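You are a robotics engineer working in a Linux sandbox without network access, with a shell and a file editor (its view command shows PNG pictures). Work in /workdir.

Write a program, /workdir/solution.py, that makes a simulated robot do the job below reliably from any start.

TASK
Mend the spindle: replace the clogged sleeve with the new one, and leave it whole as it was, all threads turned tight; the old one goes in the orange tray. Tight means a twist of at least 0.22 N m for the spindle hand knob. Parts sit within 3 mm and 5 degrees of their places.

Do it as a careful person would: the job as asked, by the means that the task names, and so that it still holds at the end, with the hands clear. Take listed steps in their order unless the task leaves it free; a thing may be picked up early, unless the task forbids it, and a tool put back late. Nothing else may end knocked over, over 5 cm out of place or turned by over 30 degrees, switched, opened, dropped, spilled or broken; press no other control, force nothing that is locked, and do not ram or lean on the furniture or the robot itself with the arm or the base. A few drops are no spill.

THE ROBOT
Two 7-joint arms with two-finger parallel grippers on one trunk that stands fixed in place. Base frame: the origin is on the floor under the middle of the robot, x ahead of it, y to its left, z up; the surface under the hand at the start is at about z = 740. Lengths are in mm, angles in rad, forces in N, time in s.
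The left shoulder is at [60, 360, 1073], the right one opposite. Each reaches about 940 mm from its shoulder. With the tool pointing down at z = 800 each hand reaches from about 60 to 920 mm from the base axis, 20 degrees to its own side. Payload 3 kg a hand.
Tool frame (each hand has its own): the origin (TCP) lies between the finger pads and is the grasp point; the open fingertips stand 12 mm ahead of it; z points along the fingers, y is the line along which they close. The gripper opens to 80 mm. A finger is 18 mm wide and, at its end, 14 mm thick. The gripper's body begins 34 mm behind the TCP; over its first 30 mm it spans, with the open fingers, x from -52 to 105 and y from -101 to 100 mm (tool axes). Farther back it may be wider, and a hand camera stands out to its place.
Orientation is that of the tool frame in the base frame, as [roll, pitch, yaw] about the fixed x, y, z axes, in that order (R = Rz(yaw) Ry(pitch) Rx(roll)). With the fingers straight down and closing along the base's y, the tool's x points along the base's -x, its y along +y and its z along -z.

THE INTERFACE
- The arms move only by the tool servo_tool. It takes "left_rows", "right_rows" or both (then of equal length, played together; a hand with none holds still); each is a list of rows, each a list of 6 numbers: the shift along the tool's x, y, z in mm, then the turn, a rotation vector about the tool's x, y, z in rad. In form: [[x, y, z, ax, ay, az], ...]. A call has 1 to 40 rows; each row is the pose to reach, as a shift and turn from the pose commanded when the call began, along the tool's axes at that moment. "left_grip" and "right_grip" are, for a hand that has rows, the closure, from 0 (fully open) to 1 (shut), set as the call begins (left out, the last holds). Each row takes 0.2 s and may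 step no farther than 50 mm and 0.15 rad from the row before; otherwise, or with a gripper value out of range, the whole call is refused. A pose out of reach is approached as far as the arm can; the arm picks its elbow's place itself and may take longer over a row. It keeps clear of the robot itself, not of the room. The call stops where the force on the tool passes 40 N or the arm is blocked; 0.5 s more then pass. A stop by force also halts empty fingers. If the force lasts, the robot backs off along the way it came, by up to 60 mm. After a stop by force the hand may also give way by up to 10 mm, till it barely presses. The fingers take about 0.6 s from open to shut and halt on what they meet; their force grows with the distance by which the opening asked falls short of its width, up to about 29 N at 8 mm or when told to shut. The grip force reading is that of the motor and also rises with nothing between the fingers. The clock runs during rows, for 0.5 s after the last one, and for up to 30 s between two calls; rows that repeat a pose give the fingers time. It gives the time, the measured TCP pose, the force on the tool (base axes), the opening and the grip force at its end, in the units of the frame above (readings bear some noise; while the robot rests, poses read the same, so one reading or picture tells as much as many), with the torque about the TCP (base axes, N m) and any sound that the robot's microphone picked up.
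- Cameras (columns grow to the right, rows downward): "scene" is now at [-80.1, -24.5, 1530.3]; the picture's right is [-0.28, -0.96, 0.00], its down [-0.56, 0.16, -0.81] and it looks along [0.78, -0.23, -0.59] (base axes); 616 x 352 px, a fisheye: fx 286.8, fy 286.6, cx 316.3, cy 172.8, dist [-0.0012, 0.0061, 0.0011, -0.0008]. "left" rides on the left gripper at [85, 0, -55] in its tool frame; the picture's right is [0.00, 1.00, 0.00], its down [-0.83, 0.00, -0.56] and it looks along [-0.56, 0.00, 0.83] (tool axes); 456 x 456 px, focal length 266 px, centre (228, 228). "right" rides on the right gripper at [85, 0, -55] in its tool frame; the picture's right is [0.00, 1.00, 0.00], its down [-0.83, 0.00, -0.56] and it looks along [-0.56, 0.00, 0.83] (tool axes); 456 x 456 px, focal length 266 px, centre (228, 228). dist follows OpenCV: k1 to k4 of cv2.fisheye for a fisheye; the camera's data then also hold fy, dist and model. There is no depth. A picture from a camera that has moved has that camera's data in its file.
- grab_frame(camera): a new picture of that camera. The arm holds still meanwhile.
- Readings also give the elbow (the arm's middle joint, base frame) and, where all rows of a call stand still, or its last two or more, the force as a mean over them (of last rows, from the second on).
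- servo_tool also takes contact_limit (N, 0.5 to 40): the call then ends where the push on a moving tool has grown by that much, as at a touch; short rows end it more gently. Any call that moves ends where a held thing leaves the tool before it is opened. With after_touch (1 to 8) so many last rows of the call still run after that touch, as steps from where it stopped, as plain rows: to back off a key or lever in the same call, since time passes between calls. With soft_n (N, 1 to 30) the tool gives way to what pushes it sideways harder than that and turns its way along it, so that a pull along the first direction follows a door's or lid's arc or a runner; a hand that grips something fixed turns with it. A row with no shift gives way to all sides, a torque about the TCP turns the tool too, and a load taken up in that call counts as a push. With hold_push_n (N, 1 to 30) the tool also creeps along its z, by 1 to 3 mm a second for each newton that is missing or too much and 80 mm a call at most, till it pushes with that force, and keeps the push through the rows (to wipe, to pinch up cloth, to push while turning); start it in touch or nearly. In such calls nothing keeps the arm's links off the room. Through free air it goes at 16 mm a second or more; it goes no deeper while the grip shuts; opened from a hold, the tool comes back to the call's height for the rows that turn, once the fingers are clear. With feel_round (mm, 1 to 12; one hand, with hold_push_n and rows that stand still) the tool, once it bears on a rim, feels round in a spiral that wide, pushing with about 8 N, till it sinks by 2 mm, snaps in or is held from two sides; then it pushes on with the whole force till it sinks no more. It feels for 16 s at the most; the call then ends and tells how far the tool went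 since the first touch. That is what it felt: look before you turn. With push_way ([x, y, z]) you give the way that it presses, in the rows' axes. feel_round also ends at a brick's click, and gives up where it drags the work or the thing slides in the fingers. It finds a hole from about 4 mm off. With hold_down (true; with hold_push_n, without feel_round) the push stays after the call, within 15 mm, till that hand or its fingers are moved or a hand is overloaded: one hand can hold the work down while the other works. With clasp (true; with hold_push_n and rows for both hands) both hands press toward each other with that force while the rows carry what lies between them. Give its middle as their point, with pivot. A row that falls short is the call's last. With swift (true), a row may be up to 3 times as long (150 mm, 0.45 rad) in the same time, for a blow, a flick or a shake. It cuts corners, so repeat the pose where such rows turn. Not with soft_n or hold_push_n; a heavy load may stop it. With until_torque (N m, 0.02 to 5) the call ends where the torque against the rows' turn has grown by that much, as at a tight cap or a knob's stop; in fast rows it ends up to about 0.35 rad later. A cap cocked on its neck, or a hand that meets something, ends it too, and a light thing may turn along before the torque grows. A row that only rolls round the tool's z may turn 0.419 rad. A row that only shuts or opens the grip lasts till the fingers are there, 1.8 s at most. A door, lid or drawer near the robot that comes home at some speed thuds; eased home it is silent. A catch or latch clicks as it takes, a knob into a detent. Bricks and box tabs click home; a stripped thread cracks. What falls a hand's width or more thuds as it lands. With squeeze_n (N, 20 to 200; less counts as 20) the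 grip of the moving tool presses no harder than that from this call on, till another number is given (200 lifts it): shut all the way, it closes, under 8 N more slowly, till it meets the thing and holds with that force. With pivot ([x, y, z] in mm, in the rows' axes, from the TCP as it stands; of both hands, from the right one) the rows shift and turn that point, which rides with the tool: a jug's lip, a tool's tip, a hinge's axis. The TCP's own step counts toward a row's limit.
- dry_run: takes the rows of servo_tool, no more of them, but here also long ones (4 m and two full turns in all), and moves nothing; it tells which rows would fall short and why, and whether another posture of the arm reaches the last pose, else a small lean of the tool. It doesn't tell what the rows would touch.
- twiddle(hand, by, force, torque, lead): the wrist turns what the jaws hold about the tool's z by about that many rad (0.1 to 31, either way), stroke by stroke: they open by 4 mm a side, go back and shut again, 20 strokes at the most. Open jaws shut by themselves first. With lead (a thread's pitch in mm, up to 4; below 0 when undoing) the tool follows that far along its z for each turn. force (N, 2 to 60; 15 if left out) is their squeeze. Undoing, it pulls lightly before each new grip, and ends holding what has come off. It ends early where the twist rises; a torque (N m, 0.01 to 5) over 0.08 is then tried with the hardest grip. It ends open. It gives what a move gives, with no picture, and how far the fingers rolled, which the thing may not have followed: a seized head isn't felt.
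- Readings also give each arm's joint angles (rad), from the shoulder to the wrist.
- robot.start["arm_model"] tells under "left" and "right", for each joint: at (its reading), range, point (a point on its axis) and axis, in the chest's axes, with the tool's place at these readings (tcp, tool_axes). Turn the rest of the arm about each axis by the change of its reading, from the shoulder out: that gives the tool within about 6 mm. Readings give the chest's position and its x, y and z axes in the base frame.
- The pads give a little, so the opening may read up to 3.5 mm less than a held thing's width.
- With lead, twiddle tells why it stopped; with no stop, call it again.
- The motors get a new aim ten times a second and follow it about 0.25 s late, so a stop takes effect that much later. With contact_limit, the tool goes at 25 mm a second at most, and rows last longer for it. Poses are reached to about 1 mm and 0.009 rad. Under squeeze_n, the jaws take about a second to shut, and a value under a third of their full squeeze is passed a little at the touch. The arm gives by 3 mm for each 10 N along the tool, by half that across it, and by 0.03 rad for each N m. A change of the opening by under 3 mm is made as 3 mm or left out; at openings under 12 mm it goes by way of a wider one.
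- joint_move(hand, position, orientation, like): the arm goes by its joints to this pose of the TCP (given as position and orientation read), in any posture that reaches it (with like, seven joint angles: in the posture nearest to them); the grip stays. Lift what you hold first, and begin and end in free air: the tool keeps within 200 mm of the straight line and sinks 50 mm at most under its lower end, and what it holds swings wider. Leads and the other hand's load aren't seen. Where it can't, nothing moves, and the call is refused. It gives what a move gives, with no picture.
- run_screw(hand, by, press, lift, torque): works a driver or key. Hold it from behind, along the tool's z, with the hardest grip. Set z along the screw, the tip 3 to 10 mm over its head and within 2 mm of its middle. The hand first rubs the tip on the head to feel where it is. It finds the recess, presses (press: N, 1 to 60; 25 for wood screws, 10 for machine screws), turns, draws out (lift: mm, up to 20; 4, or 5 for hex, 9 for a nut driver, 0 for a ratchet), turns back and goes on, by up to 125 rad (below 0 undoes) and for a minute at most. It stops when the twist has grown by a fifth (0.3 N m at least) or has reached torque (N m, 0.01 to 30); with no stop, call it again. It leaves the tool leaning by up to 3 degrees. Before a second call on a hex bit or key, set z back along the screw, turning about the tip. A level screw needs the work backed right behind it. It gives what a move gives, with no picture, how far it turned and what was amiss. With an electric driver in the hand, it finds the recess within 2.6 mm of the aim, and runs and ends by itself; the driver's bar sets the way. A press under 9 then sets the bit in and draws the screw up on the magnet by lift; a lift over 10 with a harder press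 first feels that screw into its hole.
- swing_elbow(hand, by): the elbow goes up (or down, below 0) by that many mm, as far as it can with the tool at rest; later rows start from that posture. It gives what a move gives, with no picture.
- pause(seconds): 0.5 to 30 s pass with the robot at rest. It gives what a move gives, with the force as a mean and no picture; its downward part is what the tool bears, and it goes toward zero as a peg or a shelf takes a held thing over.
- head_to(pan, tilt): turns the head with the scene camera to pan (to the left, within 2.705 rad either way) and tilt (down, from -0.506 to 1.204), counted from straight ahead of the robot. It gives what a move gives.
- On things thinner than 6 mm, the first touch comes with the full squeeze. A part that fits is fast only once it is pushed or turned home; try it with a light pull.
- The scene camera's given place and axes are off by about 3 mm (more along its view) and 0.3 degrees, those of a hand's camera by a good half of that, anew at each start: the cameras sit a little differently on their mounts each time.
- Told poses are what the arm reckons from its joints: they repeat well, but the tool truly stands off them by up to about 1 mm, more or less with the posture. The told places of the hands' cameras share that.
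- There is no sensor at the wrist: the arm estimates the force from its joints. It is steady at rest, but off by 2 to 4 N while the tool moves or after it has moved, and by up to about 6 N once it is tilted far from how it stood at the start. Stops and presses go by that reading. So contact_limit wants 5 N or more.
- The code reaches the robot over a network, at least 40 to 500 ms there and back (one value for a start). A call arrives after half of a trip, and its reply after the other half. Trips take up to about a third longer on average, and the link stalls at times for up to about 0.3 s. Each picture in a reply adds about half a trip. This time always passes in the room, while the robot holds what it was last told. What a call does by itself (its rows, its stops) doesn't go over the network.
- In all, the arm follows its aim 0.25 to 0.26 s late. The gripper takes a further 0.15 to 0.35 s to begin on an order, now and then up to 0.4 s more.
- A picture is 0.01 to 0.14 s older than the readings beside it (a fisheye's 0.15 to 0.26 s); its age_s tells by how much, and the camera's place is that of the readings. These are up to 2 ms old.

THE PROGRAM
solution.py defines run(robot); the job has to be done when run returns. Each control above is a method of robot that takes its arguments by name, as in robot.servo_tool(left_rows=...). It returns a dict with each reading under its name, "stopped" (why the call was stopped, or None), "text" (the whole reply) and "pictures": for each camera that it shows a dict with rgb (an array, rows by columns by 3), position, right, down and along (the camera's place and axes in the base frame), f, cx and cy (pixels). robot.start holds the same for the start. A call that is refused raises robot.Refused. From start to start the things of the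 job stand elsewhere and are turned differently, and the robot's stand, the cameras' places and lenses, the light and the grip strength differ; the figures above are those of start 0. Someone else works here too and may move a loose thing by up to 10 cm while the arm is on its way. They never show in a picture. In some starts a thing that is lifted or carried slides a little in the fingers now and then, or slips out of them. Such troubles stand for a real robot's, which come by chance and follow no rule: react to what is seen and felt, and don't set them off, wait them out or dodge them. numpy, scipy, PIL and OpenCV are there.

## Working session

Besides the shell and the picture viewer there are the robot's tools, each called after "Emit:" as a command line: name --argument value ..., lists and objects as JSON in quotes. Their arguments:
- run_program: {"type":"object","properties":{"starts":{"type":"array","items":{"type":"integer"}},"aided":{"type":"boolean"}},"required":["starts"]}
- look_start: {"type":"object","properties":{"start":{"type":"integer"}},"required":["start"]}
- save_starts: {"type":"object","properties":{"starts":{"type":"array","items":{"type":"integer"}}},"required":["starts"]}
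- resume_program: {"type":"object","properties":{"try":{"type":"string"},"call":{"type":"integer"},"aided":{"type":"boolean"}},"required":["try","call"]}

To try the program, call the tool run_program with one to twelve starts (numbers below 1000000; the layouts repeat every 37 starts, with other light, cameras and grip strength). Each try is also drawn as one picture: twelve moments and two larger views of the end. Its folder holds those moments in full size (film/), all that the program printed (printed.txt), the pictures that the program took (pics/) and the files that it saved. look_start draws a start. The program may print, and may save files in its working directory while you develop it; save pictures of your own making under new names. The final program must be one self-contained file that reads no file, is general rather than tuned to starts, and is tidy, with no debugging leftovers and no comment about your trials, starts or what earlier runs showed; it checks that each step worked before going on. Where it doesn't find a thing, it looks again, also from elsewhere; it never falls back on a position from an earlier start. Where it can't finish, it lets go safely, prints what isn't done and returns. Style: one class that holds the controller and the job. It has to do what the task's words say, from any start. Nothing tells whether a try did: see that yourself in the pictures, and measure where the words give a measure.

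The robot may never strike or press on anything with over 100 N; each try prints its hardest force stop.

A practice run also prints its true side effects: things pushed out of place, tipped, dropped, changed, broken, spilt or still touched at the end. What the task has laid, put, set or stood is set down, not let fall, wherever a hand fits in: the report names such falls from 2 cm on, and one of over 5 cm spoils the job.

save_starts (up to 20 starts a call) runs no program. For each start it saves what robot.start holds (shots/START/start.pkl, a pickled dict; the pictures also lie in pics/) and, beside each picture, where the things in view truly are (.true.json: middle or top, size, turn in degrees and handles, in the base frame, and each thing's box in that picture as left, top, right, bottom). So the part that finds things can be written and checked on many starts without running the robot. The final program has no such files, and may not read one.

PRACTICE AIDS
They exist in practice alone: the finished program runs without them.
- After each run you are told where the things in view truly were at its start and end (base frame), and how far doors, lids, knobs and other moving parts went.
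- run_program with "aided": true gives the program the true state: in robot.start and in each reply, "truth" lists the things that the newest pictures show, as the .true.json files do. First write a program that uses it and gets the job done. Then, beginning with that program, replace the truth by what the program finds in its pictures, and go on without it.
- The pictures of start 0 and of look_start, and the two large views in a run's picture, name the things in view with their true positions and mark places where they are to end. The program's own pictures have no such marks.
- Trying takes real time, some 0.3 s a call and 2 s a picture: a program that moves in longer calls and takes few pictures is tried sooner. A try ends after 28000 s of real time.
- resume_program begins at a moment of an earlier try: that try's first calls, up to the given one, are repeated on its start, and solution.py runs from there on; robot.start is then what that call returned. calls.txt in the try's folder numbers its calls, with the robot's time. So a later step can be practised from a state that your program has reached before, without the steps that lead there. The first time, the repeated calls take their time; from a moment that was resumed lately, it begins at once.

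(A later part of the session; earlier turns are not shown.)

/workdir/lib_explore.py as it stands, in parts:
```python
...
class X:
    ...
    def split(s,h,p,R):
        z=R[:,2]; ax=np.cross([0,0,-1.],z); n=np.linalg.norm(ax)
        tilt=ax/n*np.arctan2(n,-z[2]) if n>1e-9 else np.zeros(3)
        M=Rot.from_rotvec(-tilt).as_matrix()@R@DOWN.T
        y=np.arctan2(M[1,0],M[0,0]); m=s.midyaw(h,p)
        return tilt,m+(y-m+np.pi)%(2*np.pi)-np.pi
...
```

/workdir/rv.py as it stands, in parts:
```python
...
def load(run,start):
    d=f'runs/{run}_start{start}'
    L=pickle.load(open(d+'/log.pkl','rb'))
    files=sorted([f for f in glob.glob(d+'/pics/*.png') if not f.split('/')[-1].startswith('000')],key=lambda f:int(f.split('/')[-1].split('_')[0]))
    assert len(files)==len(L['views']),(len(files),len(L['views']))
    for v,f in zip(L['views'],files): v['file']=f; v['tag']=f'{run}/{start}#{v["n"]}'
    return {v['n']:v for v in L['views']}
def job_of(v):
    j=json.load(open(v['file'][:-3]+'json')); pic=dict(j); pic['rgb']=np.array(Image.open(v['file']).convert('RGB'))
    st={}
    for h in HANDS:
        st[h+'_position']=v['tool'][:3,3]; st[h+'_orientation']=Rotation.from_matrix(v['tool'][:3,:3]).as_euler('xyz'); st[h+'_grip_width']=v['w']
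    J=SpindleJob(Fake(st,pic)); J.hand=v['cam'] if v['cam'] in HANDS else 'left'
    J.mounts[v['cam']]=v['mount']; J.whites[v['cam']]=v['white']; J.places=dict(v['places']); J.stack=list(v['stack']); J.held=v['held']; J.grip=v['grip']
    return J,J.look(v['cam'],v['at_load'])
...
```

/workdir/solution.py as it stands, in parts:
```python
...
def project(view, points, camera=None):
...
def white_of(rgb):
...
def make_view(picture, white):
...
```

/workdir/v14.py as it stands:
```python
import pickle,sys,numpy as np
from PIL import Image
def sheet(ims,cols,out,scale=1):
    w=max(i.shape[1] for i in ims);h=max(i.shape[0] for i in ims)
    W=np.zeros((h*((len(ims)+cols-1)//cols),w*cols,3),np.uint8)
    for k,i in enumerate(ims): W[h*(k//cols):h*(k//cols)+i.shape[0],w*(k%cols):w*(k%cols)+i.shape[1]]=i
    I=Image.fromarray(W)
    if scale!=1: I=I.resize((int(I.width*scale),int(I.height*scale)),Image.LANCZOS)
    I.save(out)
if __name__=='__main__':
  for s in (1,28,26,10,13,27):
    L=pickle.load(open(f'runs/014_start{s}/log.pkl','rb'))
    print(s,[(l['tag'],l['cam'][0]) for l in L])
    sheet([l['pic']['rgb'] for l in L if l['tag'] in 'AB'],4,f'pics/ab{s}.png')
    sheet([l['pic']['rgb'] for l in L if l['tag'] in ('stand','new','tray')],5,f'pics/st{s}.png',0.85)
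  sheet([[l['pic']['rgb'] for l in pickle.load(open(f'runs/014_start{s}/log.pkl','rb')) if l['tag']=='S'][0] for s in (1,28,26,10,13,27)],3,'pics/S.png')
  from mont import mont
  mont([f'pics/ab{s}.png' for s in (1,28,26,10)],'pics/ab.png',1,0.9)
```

```bash
cd /workdir && cat > t42.py <<'EOF'
from rv import *
XY={170:(658,108),171:(731,43),172:(643,11),173:(699,199),174:(812,118),175:(605,-36),176:(791,30),177:(609,81),178:(617,-69),179:(756,71),180:(754,66),181:(768,-14)}
ims=[]
for s,xy in XY.items():
    fs=sorted(glob.glob(f'runs/037_start{s}/pics/*.png'),key=lambda f:int(f.split('/')[-1].split('_')[0]))
    for f in fs[::-1]:
        j=json.load(open(f[:-3]+'json')); p=np.array(j['position'])
        if 'scene' in f or abs(p[2]-985)>6 or abs(np.hypot(*(p[:2]-xy))-85)>30: continue
        pic=dict(j); pic['rgb']=np.array(Image.open(f).convert('RGB')); v=make_view(pic,white_of(pic['rgb']))
        c=project(v,np.array([[*xy,830.]]))[0].astype(int)
        im=cv2.resize(pic['rgb'][max(c[1]-85,0):c[1]+85,max(c[0]-85,0):c[0]+85],(340,340),interpolation=cv2.INTER_CUBIC)
        cv2.putText(im,f'{s} pic {f.split("/")[-1][:3]}/{fs[-1].split("/")[-1][:3]}',(4,20),0,0.6,(255,255,0),2); ims.append(im); break
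sheet(ims,4,'pics/ends037.png',1)
EOF
python t42.py
for s in 170 171 172 173 174 175 176 177 178 179 180 181; do echo -n "$s: "; cmp -s runs/037_start$s/solution.py solution.py && echo -n "same file; "; tail -1 runs/037_start$s/printed.txt; done
```

```text
170: same file; The new sleeve is on, the knob is tight and the old sleeve is in the tray.
171: same file; The new sleeve is on, the knob is tight and the old sleeve is in the tray.
172: same file; The new sleeve is on, the knob is tight and the old sleeve is in the tray.
173: same file; The new sleeve is on, the knob is tight and the old sleeve is in the tray.
174: same file; The new sleeve is on, the knob is tight and the old sleeve is in the tray.
175: same file; The new sleeve is on, the knob is tight and the old sleeve is in the tray.
176: same file; The new sleeve is on, the knob is tight and the old sleeve is in the tray.
177: same file; The new sleeve is on, the knob is tight and the old sleeve is in the tray.
178: same file; The new sleeve is on, the knob is tight and the old sleeve is in the tray.
179: same file; The new sleeve is on, the knob is tight and the old sleeve is in the tray.
180: same file; The new sleeve is on, the knob is tight and the old sleeve is in the tray.
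181: same file; The new sleeve is on, the knob is tight and the old sleeve is in the tray.
```

View /workdir/pics/ends037.png

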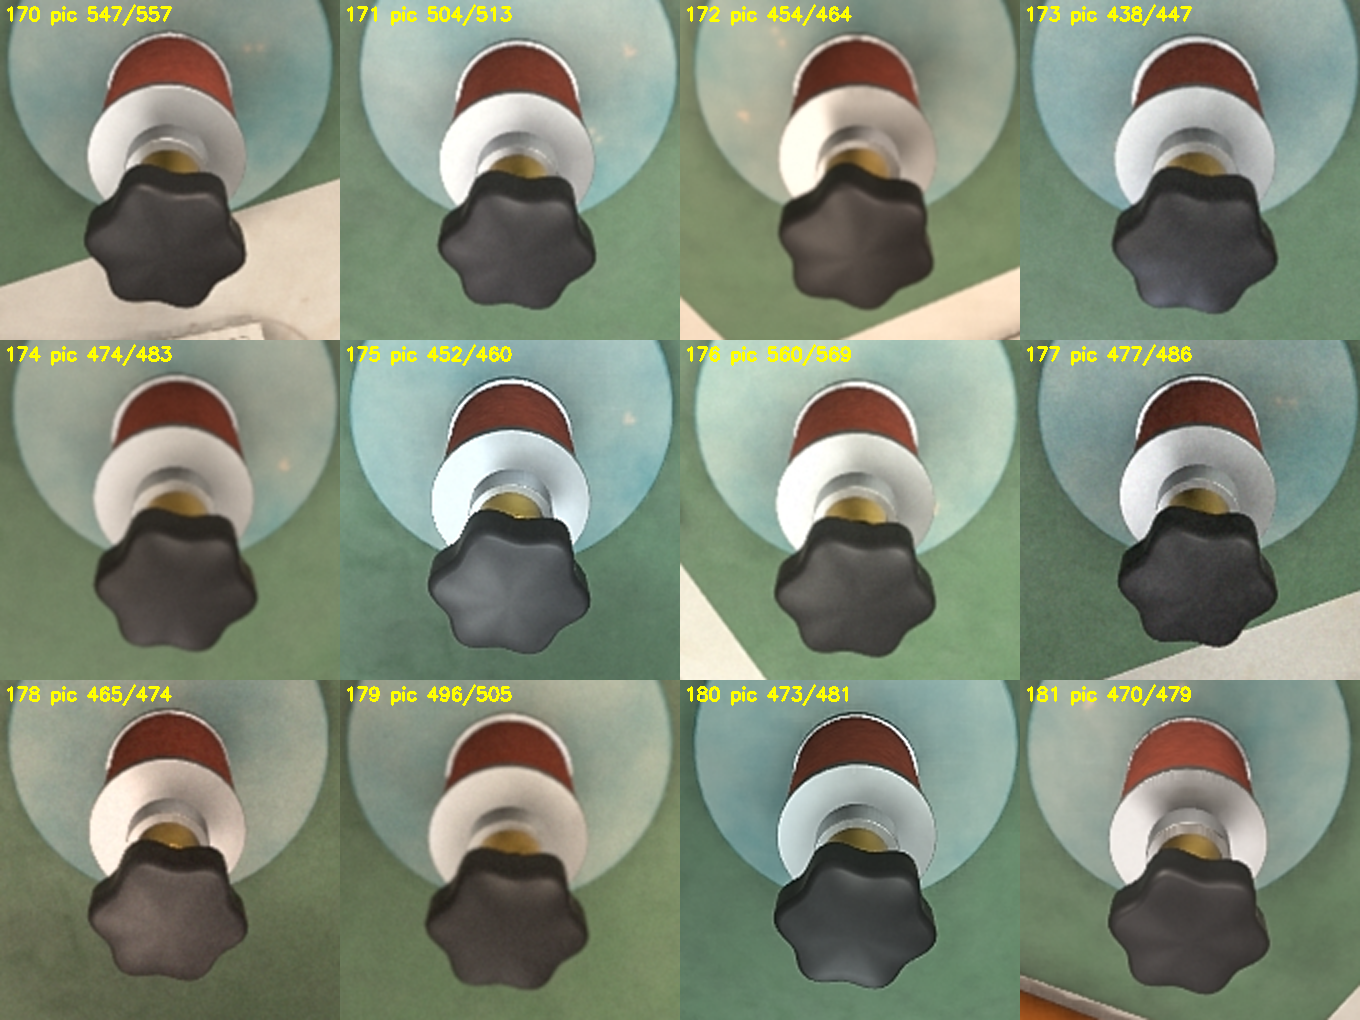

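Emit:
run_program --starts '[182,183,184,186,187,188,189,191,192,193,194,195]' --aided false

```text
start 182: the program ran to its end; ended at 678 s after 410 calls; force stops 0; side effects: none; picture: runs/038_start182/film.png
truly, at the start (base frame, mm): sanding spindle stand middle [686.0, -41.0, 800.0], turned 71.0 degrees; new sleeve middle [634.0, -313.0, 778.0], turned -137.0 degrees; top flange middle [686.0, -41.0, 827.0], turned 71.0 degrees; brass spacing collar middle [686.0, -41.0, 842.0], turned 71.0 degrees; spindle hand knob middle [686.0, -41.0, 863.0], turned 71.0 degrees; clogged sleeve middle [686.0, -41.0, 791.0], turned 71.0 degrees; scrap tray top [720.0, 202.0, 744.0], turned 104.0 degrees; spindle leaflet middle [443.0, -207.0, 873.0], turned 79.0 degrees; orange tray middle [720.0, 202.0, 757.0], turned 104.0 degrees; blue cloth middle [377.0, 358.0, 759.0], its own corners [[423.0, 311.0, 741.0], [466.0, 382.0, 759.0], [284.0, 401.0, 741.0], [287.0, 257.0, 741.0]], 27% lying open; sleeve board middle [687.0, -329.0, 745.0], turned 92.0 degrees
truly, at the end (base frame, mm): sanding spindle stand middle [686.0, -41.0, 800.0], turned 71.0 degrees; new sleeve middle [686.0, -40.0, 791.0], turned 118.0 degrees; top flange middle [686.0, -40.0, 827.0], turned 133.0 degrees; spindle hand knob middle [686.0, -41.0, 863.0], turned -69.0 degrees; clogged sleeve middle [725.0, 201.0, 771.0], turned 105.0 degrees; scrap tray top [720.0, 202.0, 744.0], turned 104.0 degrees; blue cloth middle [377.0, 358.0, 759.0], its own corners [[423.0, 311.0, 741.0], [466.0, 382.0, 759.0], [284.0, 401.0, 741.0], [287.0, 257.0, 741.0]], 27% lying open
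The new sleeve is on, the knob is tight and the old sleeve is in the tray.

start 183: the program ran to its end; ended at 576 s after 409 calls; force stops 0; side effects: none; picture: runs/038_start183/film.png
truly, at the start (base frame, mm): sanding spindle stand middle [693.0, 62.0, 800.0], turned 151.0 degrees; new sleeve middle [646.0, -187.0, 778.0], turned 160.0 degrees; top flange middle [693.0, 62.0, 827.0], turned 151.0 degrees; brass spacing collar middle [693.0, 62.0, 842.0], turned 151.0 degrees; spindle hand knob middle [693.0, 62.0, 863.0], turned 151.0 degrees; clogged sleeve middle [693.0, 62.0, 791.0], turned 151.0 degrees; scrap tray top [765.0, 326.0, 744.0], turned 77.0 degrees; spindle leaflet middle [432.0, 180.0, 873.0], turned 92.0 degrees; sleeve board middle [696.0, -185.0, 745.0], turned 86.0 degrees; orange tray middle [765.0, 326.0, 757.0], turned 77.0 degrees; blue cloth middle [377.0, 508.0, 759.0], its own corners [[423.0, 461.0, 741.0], [466.0, 532.0, 759.0], [284.0, 551.0, 741.0], [287.0, 407.0, 741.0]], 27% lying open
truly, at the end (base frame, mm): sanding spindle stand middle [693.0, 62.0, 800.0], turned 151.0 degrees; new sleeve middle [693.0, 62.0, 791.0], turned -21.0 degrees; top flange middle [693.0, 62.0, 827.0], turned 135.0 degrees; spindle hand knob middle [693.0, 62.0, 863.0], turned -28.0 degrees; clogged sleeve middle [769.0, 326.0, 771.0], turned 165.0 degrees; scrap tray top [765.0, 326.0, 744.0], turned 77.0 degrees; blue cloth middle [377.0, 508.0, 759.0], its own corners [[423.0, 461.0, 741.0], [466.0, 532.0, 759.0], [284.0, 551.0, 741.0], [287.0, 407.0, 741.0]], 27% lying open
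The new sleeve is on, the knob is tight and the old sleeve is in the tray.

start 184: the program ran to its end; ended at 625 s after 440 calls; force stops 0; side effects: none; picture: runs/038_start184/film.png
truly, at the start (base frame, mm): sanding spindle stand middle [630.0, 76.0, 800.0], turned -89.0 degrees; new sleeve middle [700.0, 240.0, 778.0], turned -90.0 degrees; top flange middle [630.0, 76.0, 827.0], turned -89.0 degrees; spindle hand knob middle [630.0, 76.0, 863.0], turned -89.0 degrees; clogged sleeve middle [630.0, 76.0, 791.0], turned -89.0 degrees; scrap tray top [645.0, -289.0, 744.0], turned -101.0 degrees; orange tray middle [645.0, -289.0, 757.0], turned -101.0 degrees; sleeve board middle [700.0, 240.0, 745.0], turned -90.0 degrees; spindle leaflet middle [900.0, 15.0, 873.0], turned -86.0 degrees
truly, at the end (base frame, mm): sanding spindle stand middle [629.0, 76.0, 800.0], turned -90.0 degrees; new sleeve middle [629.0, 76.0, 791.0], turned -75.0 degrees; top flange middle [629.0, 76.0, 827.0], turned -113.0 degrees; brass spacing collar middle [629.0, 77.0, 842.0], turned -79.0 degrees; spindle hand knob middle [629.0, 76.0, 863.0], turned 82.0 degrees; clogged sleeve middle [652.0, -286.0, 771.0], turned -130.0 degrees; scrap tray top [645.0, -289.0, 744.0], turned -101.0 degrees
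The new sleeve is on, the knob is tight and the old sleeve is in the tray.

start 186: the program ran to its end; ended at 708 s after 436 calls; force stops 0; side effects: none; picture: runs/038_start186/film.png
truly, at the start (base frame, mm): sanding spindle stand middle [801.0, -53.0, 800.0], turned 87.0 degrees; new sleeve middle [680.0, -293.0, 775.0], turned 20.0 degrees; top flange middle [801.0, -53.0, 827.0], turned 87.0 degrees; brass spacing collar middle [801.0, -53.0, 842.0], turned 87.0 degrees; spindle hand knob middle [801.0, -53.0, 863.0], turned 87.0 degrees; clogged sleeve middle [801.0, -53.0, 791.0], turned 87.0 degrees; scrap tray top [817.0, 285.0, 744.0], turned 80.0 degrees; spindle leaflet middle [540.0, 26.0, 873.0], turned 91.0 degrees; orange tray middle [817.0, 285.0, 757.0], turned 80.0 degrees; blue cloth middle [427.0, 408.0, 759.0], its own corners [[473.0, 361.0, 741.0], [516.0, 432.0, 759.0], [334.0, 451.0, 741.0], [337.0, 307.0, 741.0]], 27% lying open; sleeve board middle [748.0, -268.0, 745.0], turned 94.0 degrees
truly, at the end (base frame, mm): sanding spindle stand middle [801.0, -53.0, 800.0], turned 87.0 degrees; new sleeve middle [802.0, -53.0, 791.0], turned -70.0 degrees; top flange middle [802.0, -53.0, 827.0], turned 97.0 degrees; spindle hand knob middle [801.0, -53.0, 863.0], turned -133.0 degrees; clogged sleeve middle [818.0, 282.0, 771.0], turned 140.0 degrees; scrap tray top [817.0, 285.0, 744.0], turned 80.0 degrees; blue cloth middle [427.0, 408.0, 759.0], its own corners [[473.0, 361.0, 741.0], [516.0, 432.0, 759.0], [334.0, 451.0, 741.0], [337.0, 307.0, 741.0]], 27% lying open
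Trouble: the old sleeve is not where it was.
The new sleeve is on, the knob is tight and the old sleeve is in the tray.

start 187: the program ran to its end; ended at 600 s after 452 calls; force stops 0; side effects: none; picture: runs/038_start187/film.png
truly, at the start (base frame, mm): sanding spindle stand middle [592.0, -48.0, 800.0], turned -140.0 degrees; new sleeve middle [674.0, 287.0, 773.0], turned 124.0 degrees; top flange middle [592.0, -48.0, 827.0], turned -140.0 degrees; brass spacing collar middle [592.0, -48.0, 842.0], turned -140.0 degrees; spindle hand knob middle [592.0, -48.0, 863.0], turned -140.0 degrees; clogged sleeve middle [592.0, -48.0, 791.0], turned -140.0 degrees; scrap tray top [604.0, -359.0, 744.0], turned -75.0 degrees; orange tray middle [604.0, -359.0, 757.0], turned -75.0 degrees; sleeve board middle [600.0, 240.0, 745.0], turned -90.0 degrees; spindle leaflet middle [833.0, -135.0, 873.0], turned -87.0 degrees
truly, at the end (base frame, mm): sanding spindle stand middle [592.0, -48.0, 800.0], turned -140.0 degrees; new sleeve middle [592.0, -49.0, 791.0], turned 64.0 degrees; top flange middle [592.0, -48.0, 827.0], turned -112.0 degrees; brass spacing collar middle [592.0, -48.0, 842.0], turned -142.0 degrees; spindle hand knob middle [592.0, -48.0, 863.0], turned 54.0 degrees; clogged sleeve middle [605.0, -359.0, 771.0], turned -163.0 degrees; scrap tray top [604.0, -359.0, 744.0], turned -75.0 degrees
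Trouble: the collar left the fingers.
The new sleeve is on, the knob is tight and the old sleeve is in the tray.

start 188: the program ran to its end; ended at 616 s after 439 calls; force stops 0; side effects: none; picture: runs/038_start188/film.png
truly, at the start (base frame, mm): sanding spindle stand middle [755.0, -24.0, 800.0], turned -105.0 degrees; new sleeve middle [814.0, 298.0, 778.0], turned -93.0 degrees; top flange middle [755.0, -24.0, 827.0], turned -105.0 degrees; brass spacing collar middle [755.0, -24.0, 842.0], turned -105.0 degrees; spindle hand knob middle [755.0, -24.0, 863.0], turned -105.0 degrees; clogged sleeve middle [755.0, -24.0, 791.0], turned -105.0 degrees; scrap tray top [671.0, -301.0, 744.0], turned -62.0 degrees; orange tray middle [671.0, -301.0, 757.0], turned -62.0 degrees; sleeve board middle [761.0, 266.0, 745.0], turned -89.0 degrees
truly, at the end (base frame, mm): sanding spindle stand middle [755.0, -24.0, 800.0], turned -105.0 degrees; new sleeve middle [755.0, -23.0, 791.0], turned -78.0 degrees; top flange middle [755.0, -23.0, 827.0], turned -91.0 degrees; brass spacing collar middle [755.0, -23.0, 842.0], turned -137.0 degrees; spindle hand knob middle [755.0, -24.0, 863.0], turned 108.0 degrees; clogged sleeve middle [665.0, -300.0, 771.0], turned 150.0 degrees; scrap tray top [671.0, -301.0, 744.0], turned -62.0 degrees
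Trouble: the collar left the fingers.
The new sleeve is on, the knob is tight and the old sleeve is in the tray.

start 189: the program ran to its end; ended at 718 s after 400 calls; force stops 0; side effects: none; picture: runs/038_start189/film.png
truly, at the start (base frame, mm): sanding spindle stand middle [469.0, 86.0, 800.0], turned -94.0 degrees; new sleeve middle [672.0, 217.0, 774.0], turned 95.0 degrees; top flange middle [469.0, 86.0, 827.0], turned -94.0 degrees; brass spacing collar middle [469.0, 86.0, 842.0], turned -94.0 degrees; spindle hand knob middle [469.0, 86.0, 863.0], turned -94.0 degrees; clogged sleeve middle [469.0, 86.0, 791.0], turned -94.0 degrees; scrap tray top [572.0, -333.0, 744.0], turned -119.0 degrees; sleeve board middle [600.0, 240.0, 745.0], turned -90.0 degrees; orange tray middle [572.0, -333.0, 757.0], turned -119.0 degrees; spindle leaflet middle [825.0, -139.0, 873.0], turned -95.0 degrees
truly, at the end (base frame, mm): sanding spindle stand middle [469.0, 86.0, 800.0], turned -95.0 degrees; new sleeve middle [469.0, 86.0, 791.0], turned 142.0 degrees; top flange middle [469.0, 86.0, 827.0], turned -96.0 degrees; brass spacing collar middle [469.0, 86.0, 842.0], turned -93.0 degrees; spindle hand knob middle [469.0, 86.0, 863.0], turned 78.0 degrees; clogged sleeve middle [568.0, -330.0, 771.0], turned 119.0 degrees; scrap tray top [572.0, -333.0, 744.0], turned -119.0 degrees
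The new sleeve is on, the knob is tight and the old sleeve is in the tray.

start 191: the program ran to its end; ended at 611 s after 442 calls; force stops 0; side effects: none; picture: runs/038_start191/film.png
truly, at the start (base frame, mm): sanding spindle stand middle [738.0, 3.0, 800.0], turned 61.0 degrees; new sleeve middle [657.0, -317.0, 778.0], turned 172.0 degrees; top flange middle [738.0, 3.0, 827.0], turned 61.0 degrees; brass spacing collar middle [738.0, 3.0, 842.0], turned 61.0 degrees; spindle hand knob middle [738.0, 3.0, 863.0], turned 61.0 degrees; clogged sleeve middle [738.0, 3.0, 791.0], turned 61.0 degrees; scrap tray top [707.0, 256.0, 744.0], turned 103.0 degrees; orange tray middle [707.0, 256.0, 757.0], turned 103.0 degrees; spindle leaflet middle [464.0, -189.0, 873.0], turned 86.0 degrees; blue cloth middle [377.0, 358.0, 759.0], its own corners [[423.0, 311.0, 741.0], [466.0, 382.0, 759.0], [284.0, 401.0, 741.0], [287.0, 257.0, 741.0]], 27% lying open; sleeve board middle [700.0, -340.0, 745.0], turned 90.0 degrees
truly, at the end (base frame, mm): sanding spindle stand middle [737.0, 3.0, 800.0], turned 60.0 degrees; new sleeve middle [737.0, 3.0, 791.0], turned -51.0 degrees; top flange middle [737.0, 3.0, 827.0], turned 60.0 degrees; spindle hand knob middle [737.0, 3.0, 863.0], turned -95.0 degrees; clogged sleeve middle [711.0, 255.0, 771.0], turned -105.0 degrees; scrap tray top [707.0, 256.0, 744.0], turned 103.0 degrees; blue cloth middle [377.0, 358.0, 759.0], its own corners [[423.0, 311.0, 741.0], [466.0, 382.0, 759.0], [284.0, 401.0, 741.0], [287.0, 257.0, 741.0]], 27% lying open
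The new sleeve is on, the knob is tight and the old sleeve is in the tray.

start 192: the program ran to its end; ended at 608 s after 415 calls; force stops 0; side effects: none; picture: runs/038_start192/film.png
truly, at the start (base frame, mm): sanding spindle stand middle [752.0, 110.0, 800.0], turned 89.0 degrees; new sleeve middle [620.0, -122.0, 775.0], turned 16.0 degrees; top flange middle [752.0, 110.0, 827.0], turned 89.0 degrees; brass spacing collar middle [752.0, 110.0, 842.0], turned 89.0 degrees; spindle hand knob middle [752.0, 110.0, 863.0], turned 89.0 degrees; clogged sleeve middle [752.0, 110.0, 791.0], turned 89.0 degrees; scrap tray top [720.0, 431.0, 744.0], turned 84.0 degrees; spindle leaflet middle [479.0, 218.0, 873.0], turned 87.0 degrees; sleeve board middle [689.0, -110.0, 745.0], turned 95.0 degrees; blue cloth middle [377.0, 558.0, 759.0], its own corners [[423.0, 511.0, 741.0], [466.0, 582.0, 759.0], [284.0, 601.0, 741.0], [287.0, 457.0, 741.0]], 27% lying open; orange tray middle [720.0, 431.0, 757.0], turned 84.0 degrees
truly, at the end (base frame, mm): sanding spindle stand middle [751.0, 109.0, 800.0], turned 88.0 degrees; new sleeve middle [751.0, 109.0, 791.0], turned -102.0 degrees; top flange middle [751.0, 110.0, 827.0], turned 97.0 degrees; spindle hand knob middle [751.0, 109.0, 863.0], turned -88.0 degrees; clogged sleeve middle [720.0, 431.0, 771.0], turned 147.0 degrees; scrap tray top [720.0, 431.0, 744.0], turned 84.0 degrees; blue cloth middle [377.0, 558.0, 759.0], its own corners [[423.0, 511.0, 741.0], [466.0, 582.0, 759.0], [284.0, 601.0, 741.0], [287.0, 457.0, 741.0]], 27% lying open
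The new sleeve is on, the knob is tight and the old sleeve is in the tray.

start 193: the program ran to its end; ended at 695 s after 409 calls; force stops 0; side effects: none; picture: runs/038_start193/film.png
truly, at the start (base frame, mm): sanding spindle stand middle [703.0, 72.0, 800.0], turned 74.0 degrees; new sleeve middle [677.0, -170.0, 778.0], turned 89.0 degrees; top flange middle [703.0, 72.0, 827.0], turned 74.0 degrees; brass spacing collar middle [703.0, 72.0, 842.0], turned 74.0 degrees; spindle hand knob middle [703.0, 72.0, 863.0], turned 74.0 degrees; clogged sleeve middle [703.0, 72.0, 791.0], turned 74.0 degrees; scrap tray top [701.0, 329.0, 744.0], turned 114.0 degrees; sleeve board middle [677.0, -170.0, 745.0], turned 89.0 degrees; orange tray middle [701.0, 329.0, 757.0], turned 114.0 degrees; spindle leaflet middle [436.0, 147.0, 873.0], turned 102.0 degrees; blue cloth middle [377.0, 508.0, 759.0], its own corners [[423.0, 461.0, 741.0], [466.0, 532.0, 759.0], [284.0, 551.0, 741.0], [287.0, 407.0, 741.0]], 27% lying open
truly, at the end (base frame, mm): sanding spindle stand middle [703.0, 72.0, 800.0], turned 73.0 degrees; new sleeve middle [703.0, 71.0, 791.0], turned -92.0 degrees; top flange middle [703.0, 71.0, 827.0], turned 82.0 degrees; spindle hand knob middle [703.0, 72.0, 863.0], turned -93.0 degrees; clogged sleeve middle [703.0, 335.0, 771.0], turned 116.0 degrees; scrap tray top [701.0, 329.0, 744.0], turned 114.0 degrees; blue cloth middle [377.0, 508.0, 759.0], its own corners [[423.0, 461.0, 741.0], [466.0, 532.0, 759.0], [284.0, 551.0, 741.0], [287.0, 407.0, 741.0]], 27% lying open
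The new sleeve is on, the knob is tight and the old sleeve is in the tray.

start 194: the program ran to its end; ended at 589 s after 411 calls; force stops 0; side effects: none; picture: runs/038_start194/film.png
truly, at the start (base frame, mm): sanding spindle stand middle [701.0, -59.0, 800.0], turned 102.0 degrees; new sleeve middle [637.0, -312.0, 773.0], turned 103.0 degrees; top flange middle [701.0, -59.0, 827.0], turned 102.0 degrees; brass spacing collar middle [701.0, -59.0, 842.0], turned 102.0 degrees; spindle hand knob middle [701.0, -59.0, 863.0], turned 102.0 degrees; clogged sleeve middle [701.0, -59.0, 791.0], turned 102.0 degrees; scrap tray top [720.0, 268.0, 744.0], turned 97.0 degrees; orange tray middle [720.0, 268.0, 757.0], turned 97.0 degrees; spindle leaflet middle [432.0, -87.0, 873.0], turned 83.0 degrees; sleeve board middle [700.0, -240.0, 745.0], turned 90.0 degrees; blue cloth middle [377.0, 458.0, 759.0], its own corners [[423.0, 411.0, 741.0], [466.0, 482.0, 759.0], [284.0, 501.0, 741.0], [287.0, 357.0, 741.0]], 27% lying open
truly, at the end (base frame, mm): sanding spindle stand middle [701.0, -59.0, 800.0], turned 102.0 degrees; new sleeve middle [701.0, -60.0, 791.0], turned 163.0 degrees; top flange middle [702.0, -60.0, 827.0], turned 112.0 degrees; spindle hand knob middle [701.0, -59.0, 863.0], turned -69.0 degrees; clogged sleeve middle [724.0, 269.0, 771.0], turned 70.0 degrees; scrap tray top [720.0, 268.0, 744.0], turned 97.0 degrees; blue cloth middle [377.0, 458.0, 759.0], its own corners [[423.0, 411.0, 741.0], [466.0, 482.0, 759.0], [284.0, 501.0, 741.0], [287.0, 357.0, 741.0]], 27% lying open
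The new sleeve is on, the knob is tight and the old sleeve is in the tray.

start 195: the program ran to its end; ended at 628 s after 447 calls; force stops 0; side effects: none; picture: runs/038_start195/film.png
truly, at the start (base frame, mm): sanding spindle stand middle [465.0, -10.0, 800.0], turned -131.0 degrees; new sleeve middle [673.0, 268.0, 774.0], turned 37.0 degrees; top flange middle [465.0, -10.0, 827.0], turned -131.0 degrees; brass spacing collar middle [465.0, -10.0, 842.0], turned -131.0 degrees; spindle hand knob middle [465.0, -10.0, 863.0], turned -131.0 degrees; clogged sleeve middle [465.0, -10.0, 791.0], turned -131.0 degrees; scrap tray top [557.0, -356.0, 744.0], turned -120.0 degrees; sleeve board middle [606.0, 224.0, 745.0], turned -92.0 degrees; orange tray middle [557.0, -356.0, 757.0], turned -120.0 degrees; spindle leaflet middle [865.0, 26.0, 873.0], turned -78.0 degrees
truly, at the end (base frame, mm): sanding spindle stand middle [465.0, -10.0, 800.0], turned -131.0 degrees; new sleeve middle [465.0, -10.0, 791.0], turned -12.0 degrees; top flange middle [465.0, -10.0, 827.0], turned -114.0 degrees; brass spacing collar middle [465.0, -10.0, 842.0], turned -132.0 degrees; spindle hand knob middle [465.0, -10.0, 863.0], turned 65.0 degrees; clogged sleeve middle [561.0, -355.0, 771.0], turned -157.0 degrees; scrap tray top [557.0, -356.0, 744.0], turned -120.0 degrees
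Trouble: the knob left the fingers.
The new sleeve is on, the knob is tight and the old sleeve is in the tray.
```

```bash
cd /workdir && sed -e 's/^XY=.*/XY={182:(686,-41),183:(693,62),184:(629,76),186:(801,-53),187:(592,-48),188:(755,-24),189:(469,86),191:(737,3),192:(751,109),193:(703,72),194:(701,-59),195:(465,-10)}/' -e 's/037/038/g' t42.py > t43.py && python t43.py
echo "slip tries: $(grep -l 'left the fingers' runs/03[78]_start*/printed.txt | wc -l), slips: $(cat runs/03[78]_start*/printed.txt | grep -c 'left the fingers')"
echo "not-where tries: $(grep -l 'not where it was' runs/03[78]_start*/printed.txt | wc -l)"
cat runs/03[78]_start*/printed.txt | sort | uniq -c
for d in runs/03[78]_start*; do cmp -s $d/solution.py solution.py || echo "differs $d"; done; tail -4 solution.py
```

```text
slip tries: 8, slips: 12
not-where tries: 5
     24 The new sleeve is on, the knob is tight and the old sleeve is in the tray.
      4 Trouble: the collar left the fingers.
      1 Trouble: the flange is not where it was.
      3 Trouble: the flange left the fingers.
      2 Trouble: the knob left the fingers.
      2 Trouble: the new sleeve is not where it was.
      3 Trouble: the new sleeve left the fingers.
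      1 Trouble: the old sleeve is not where it was.
      1 Trouble: the tray is not where it was.


def run(robot):
    SpindleJob(robot).run()
```

View /workdir/pics/ends038.png

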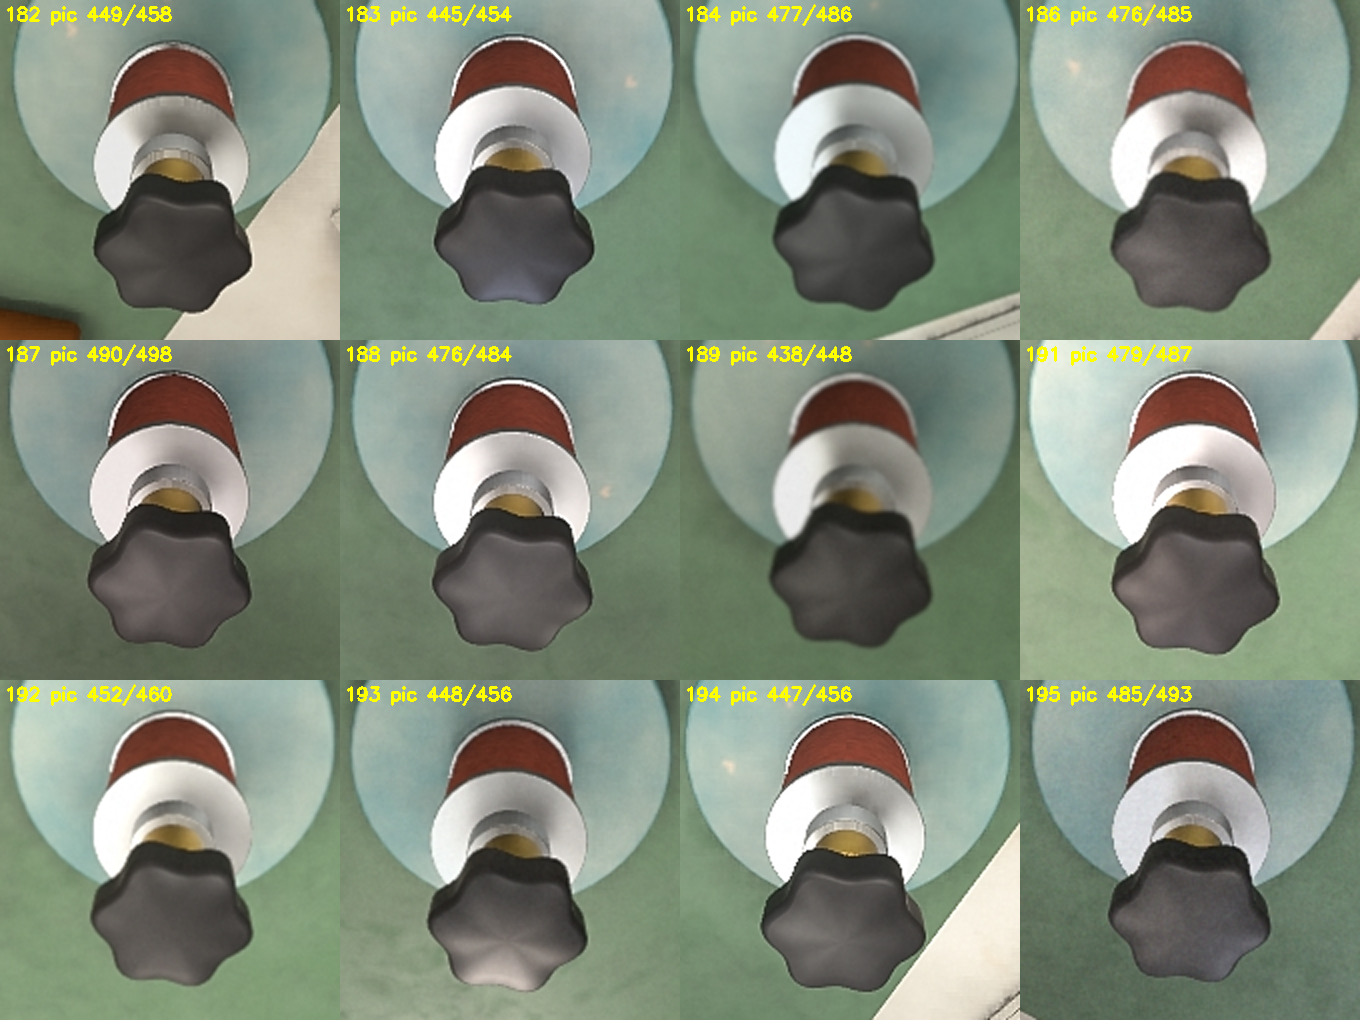

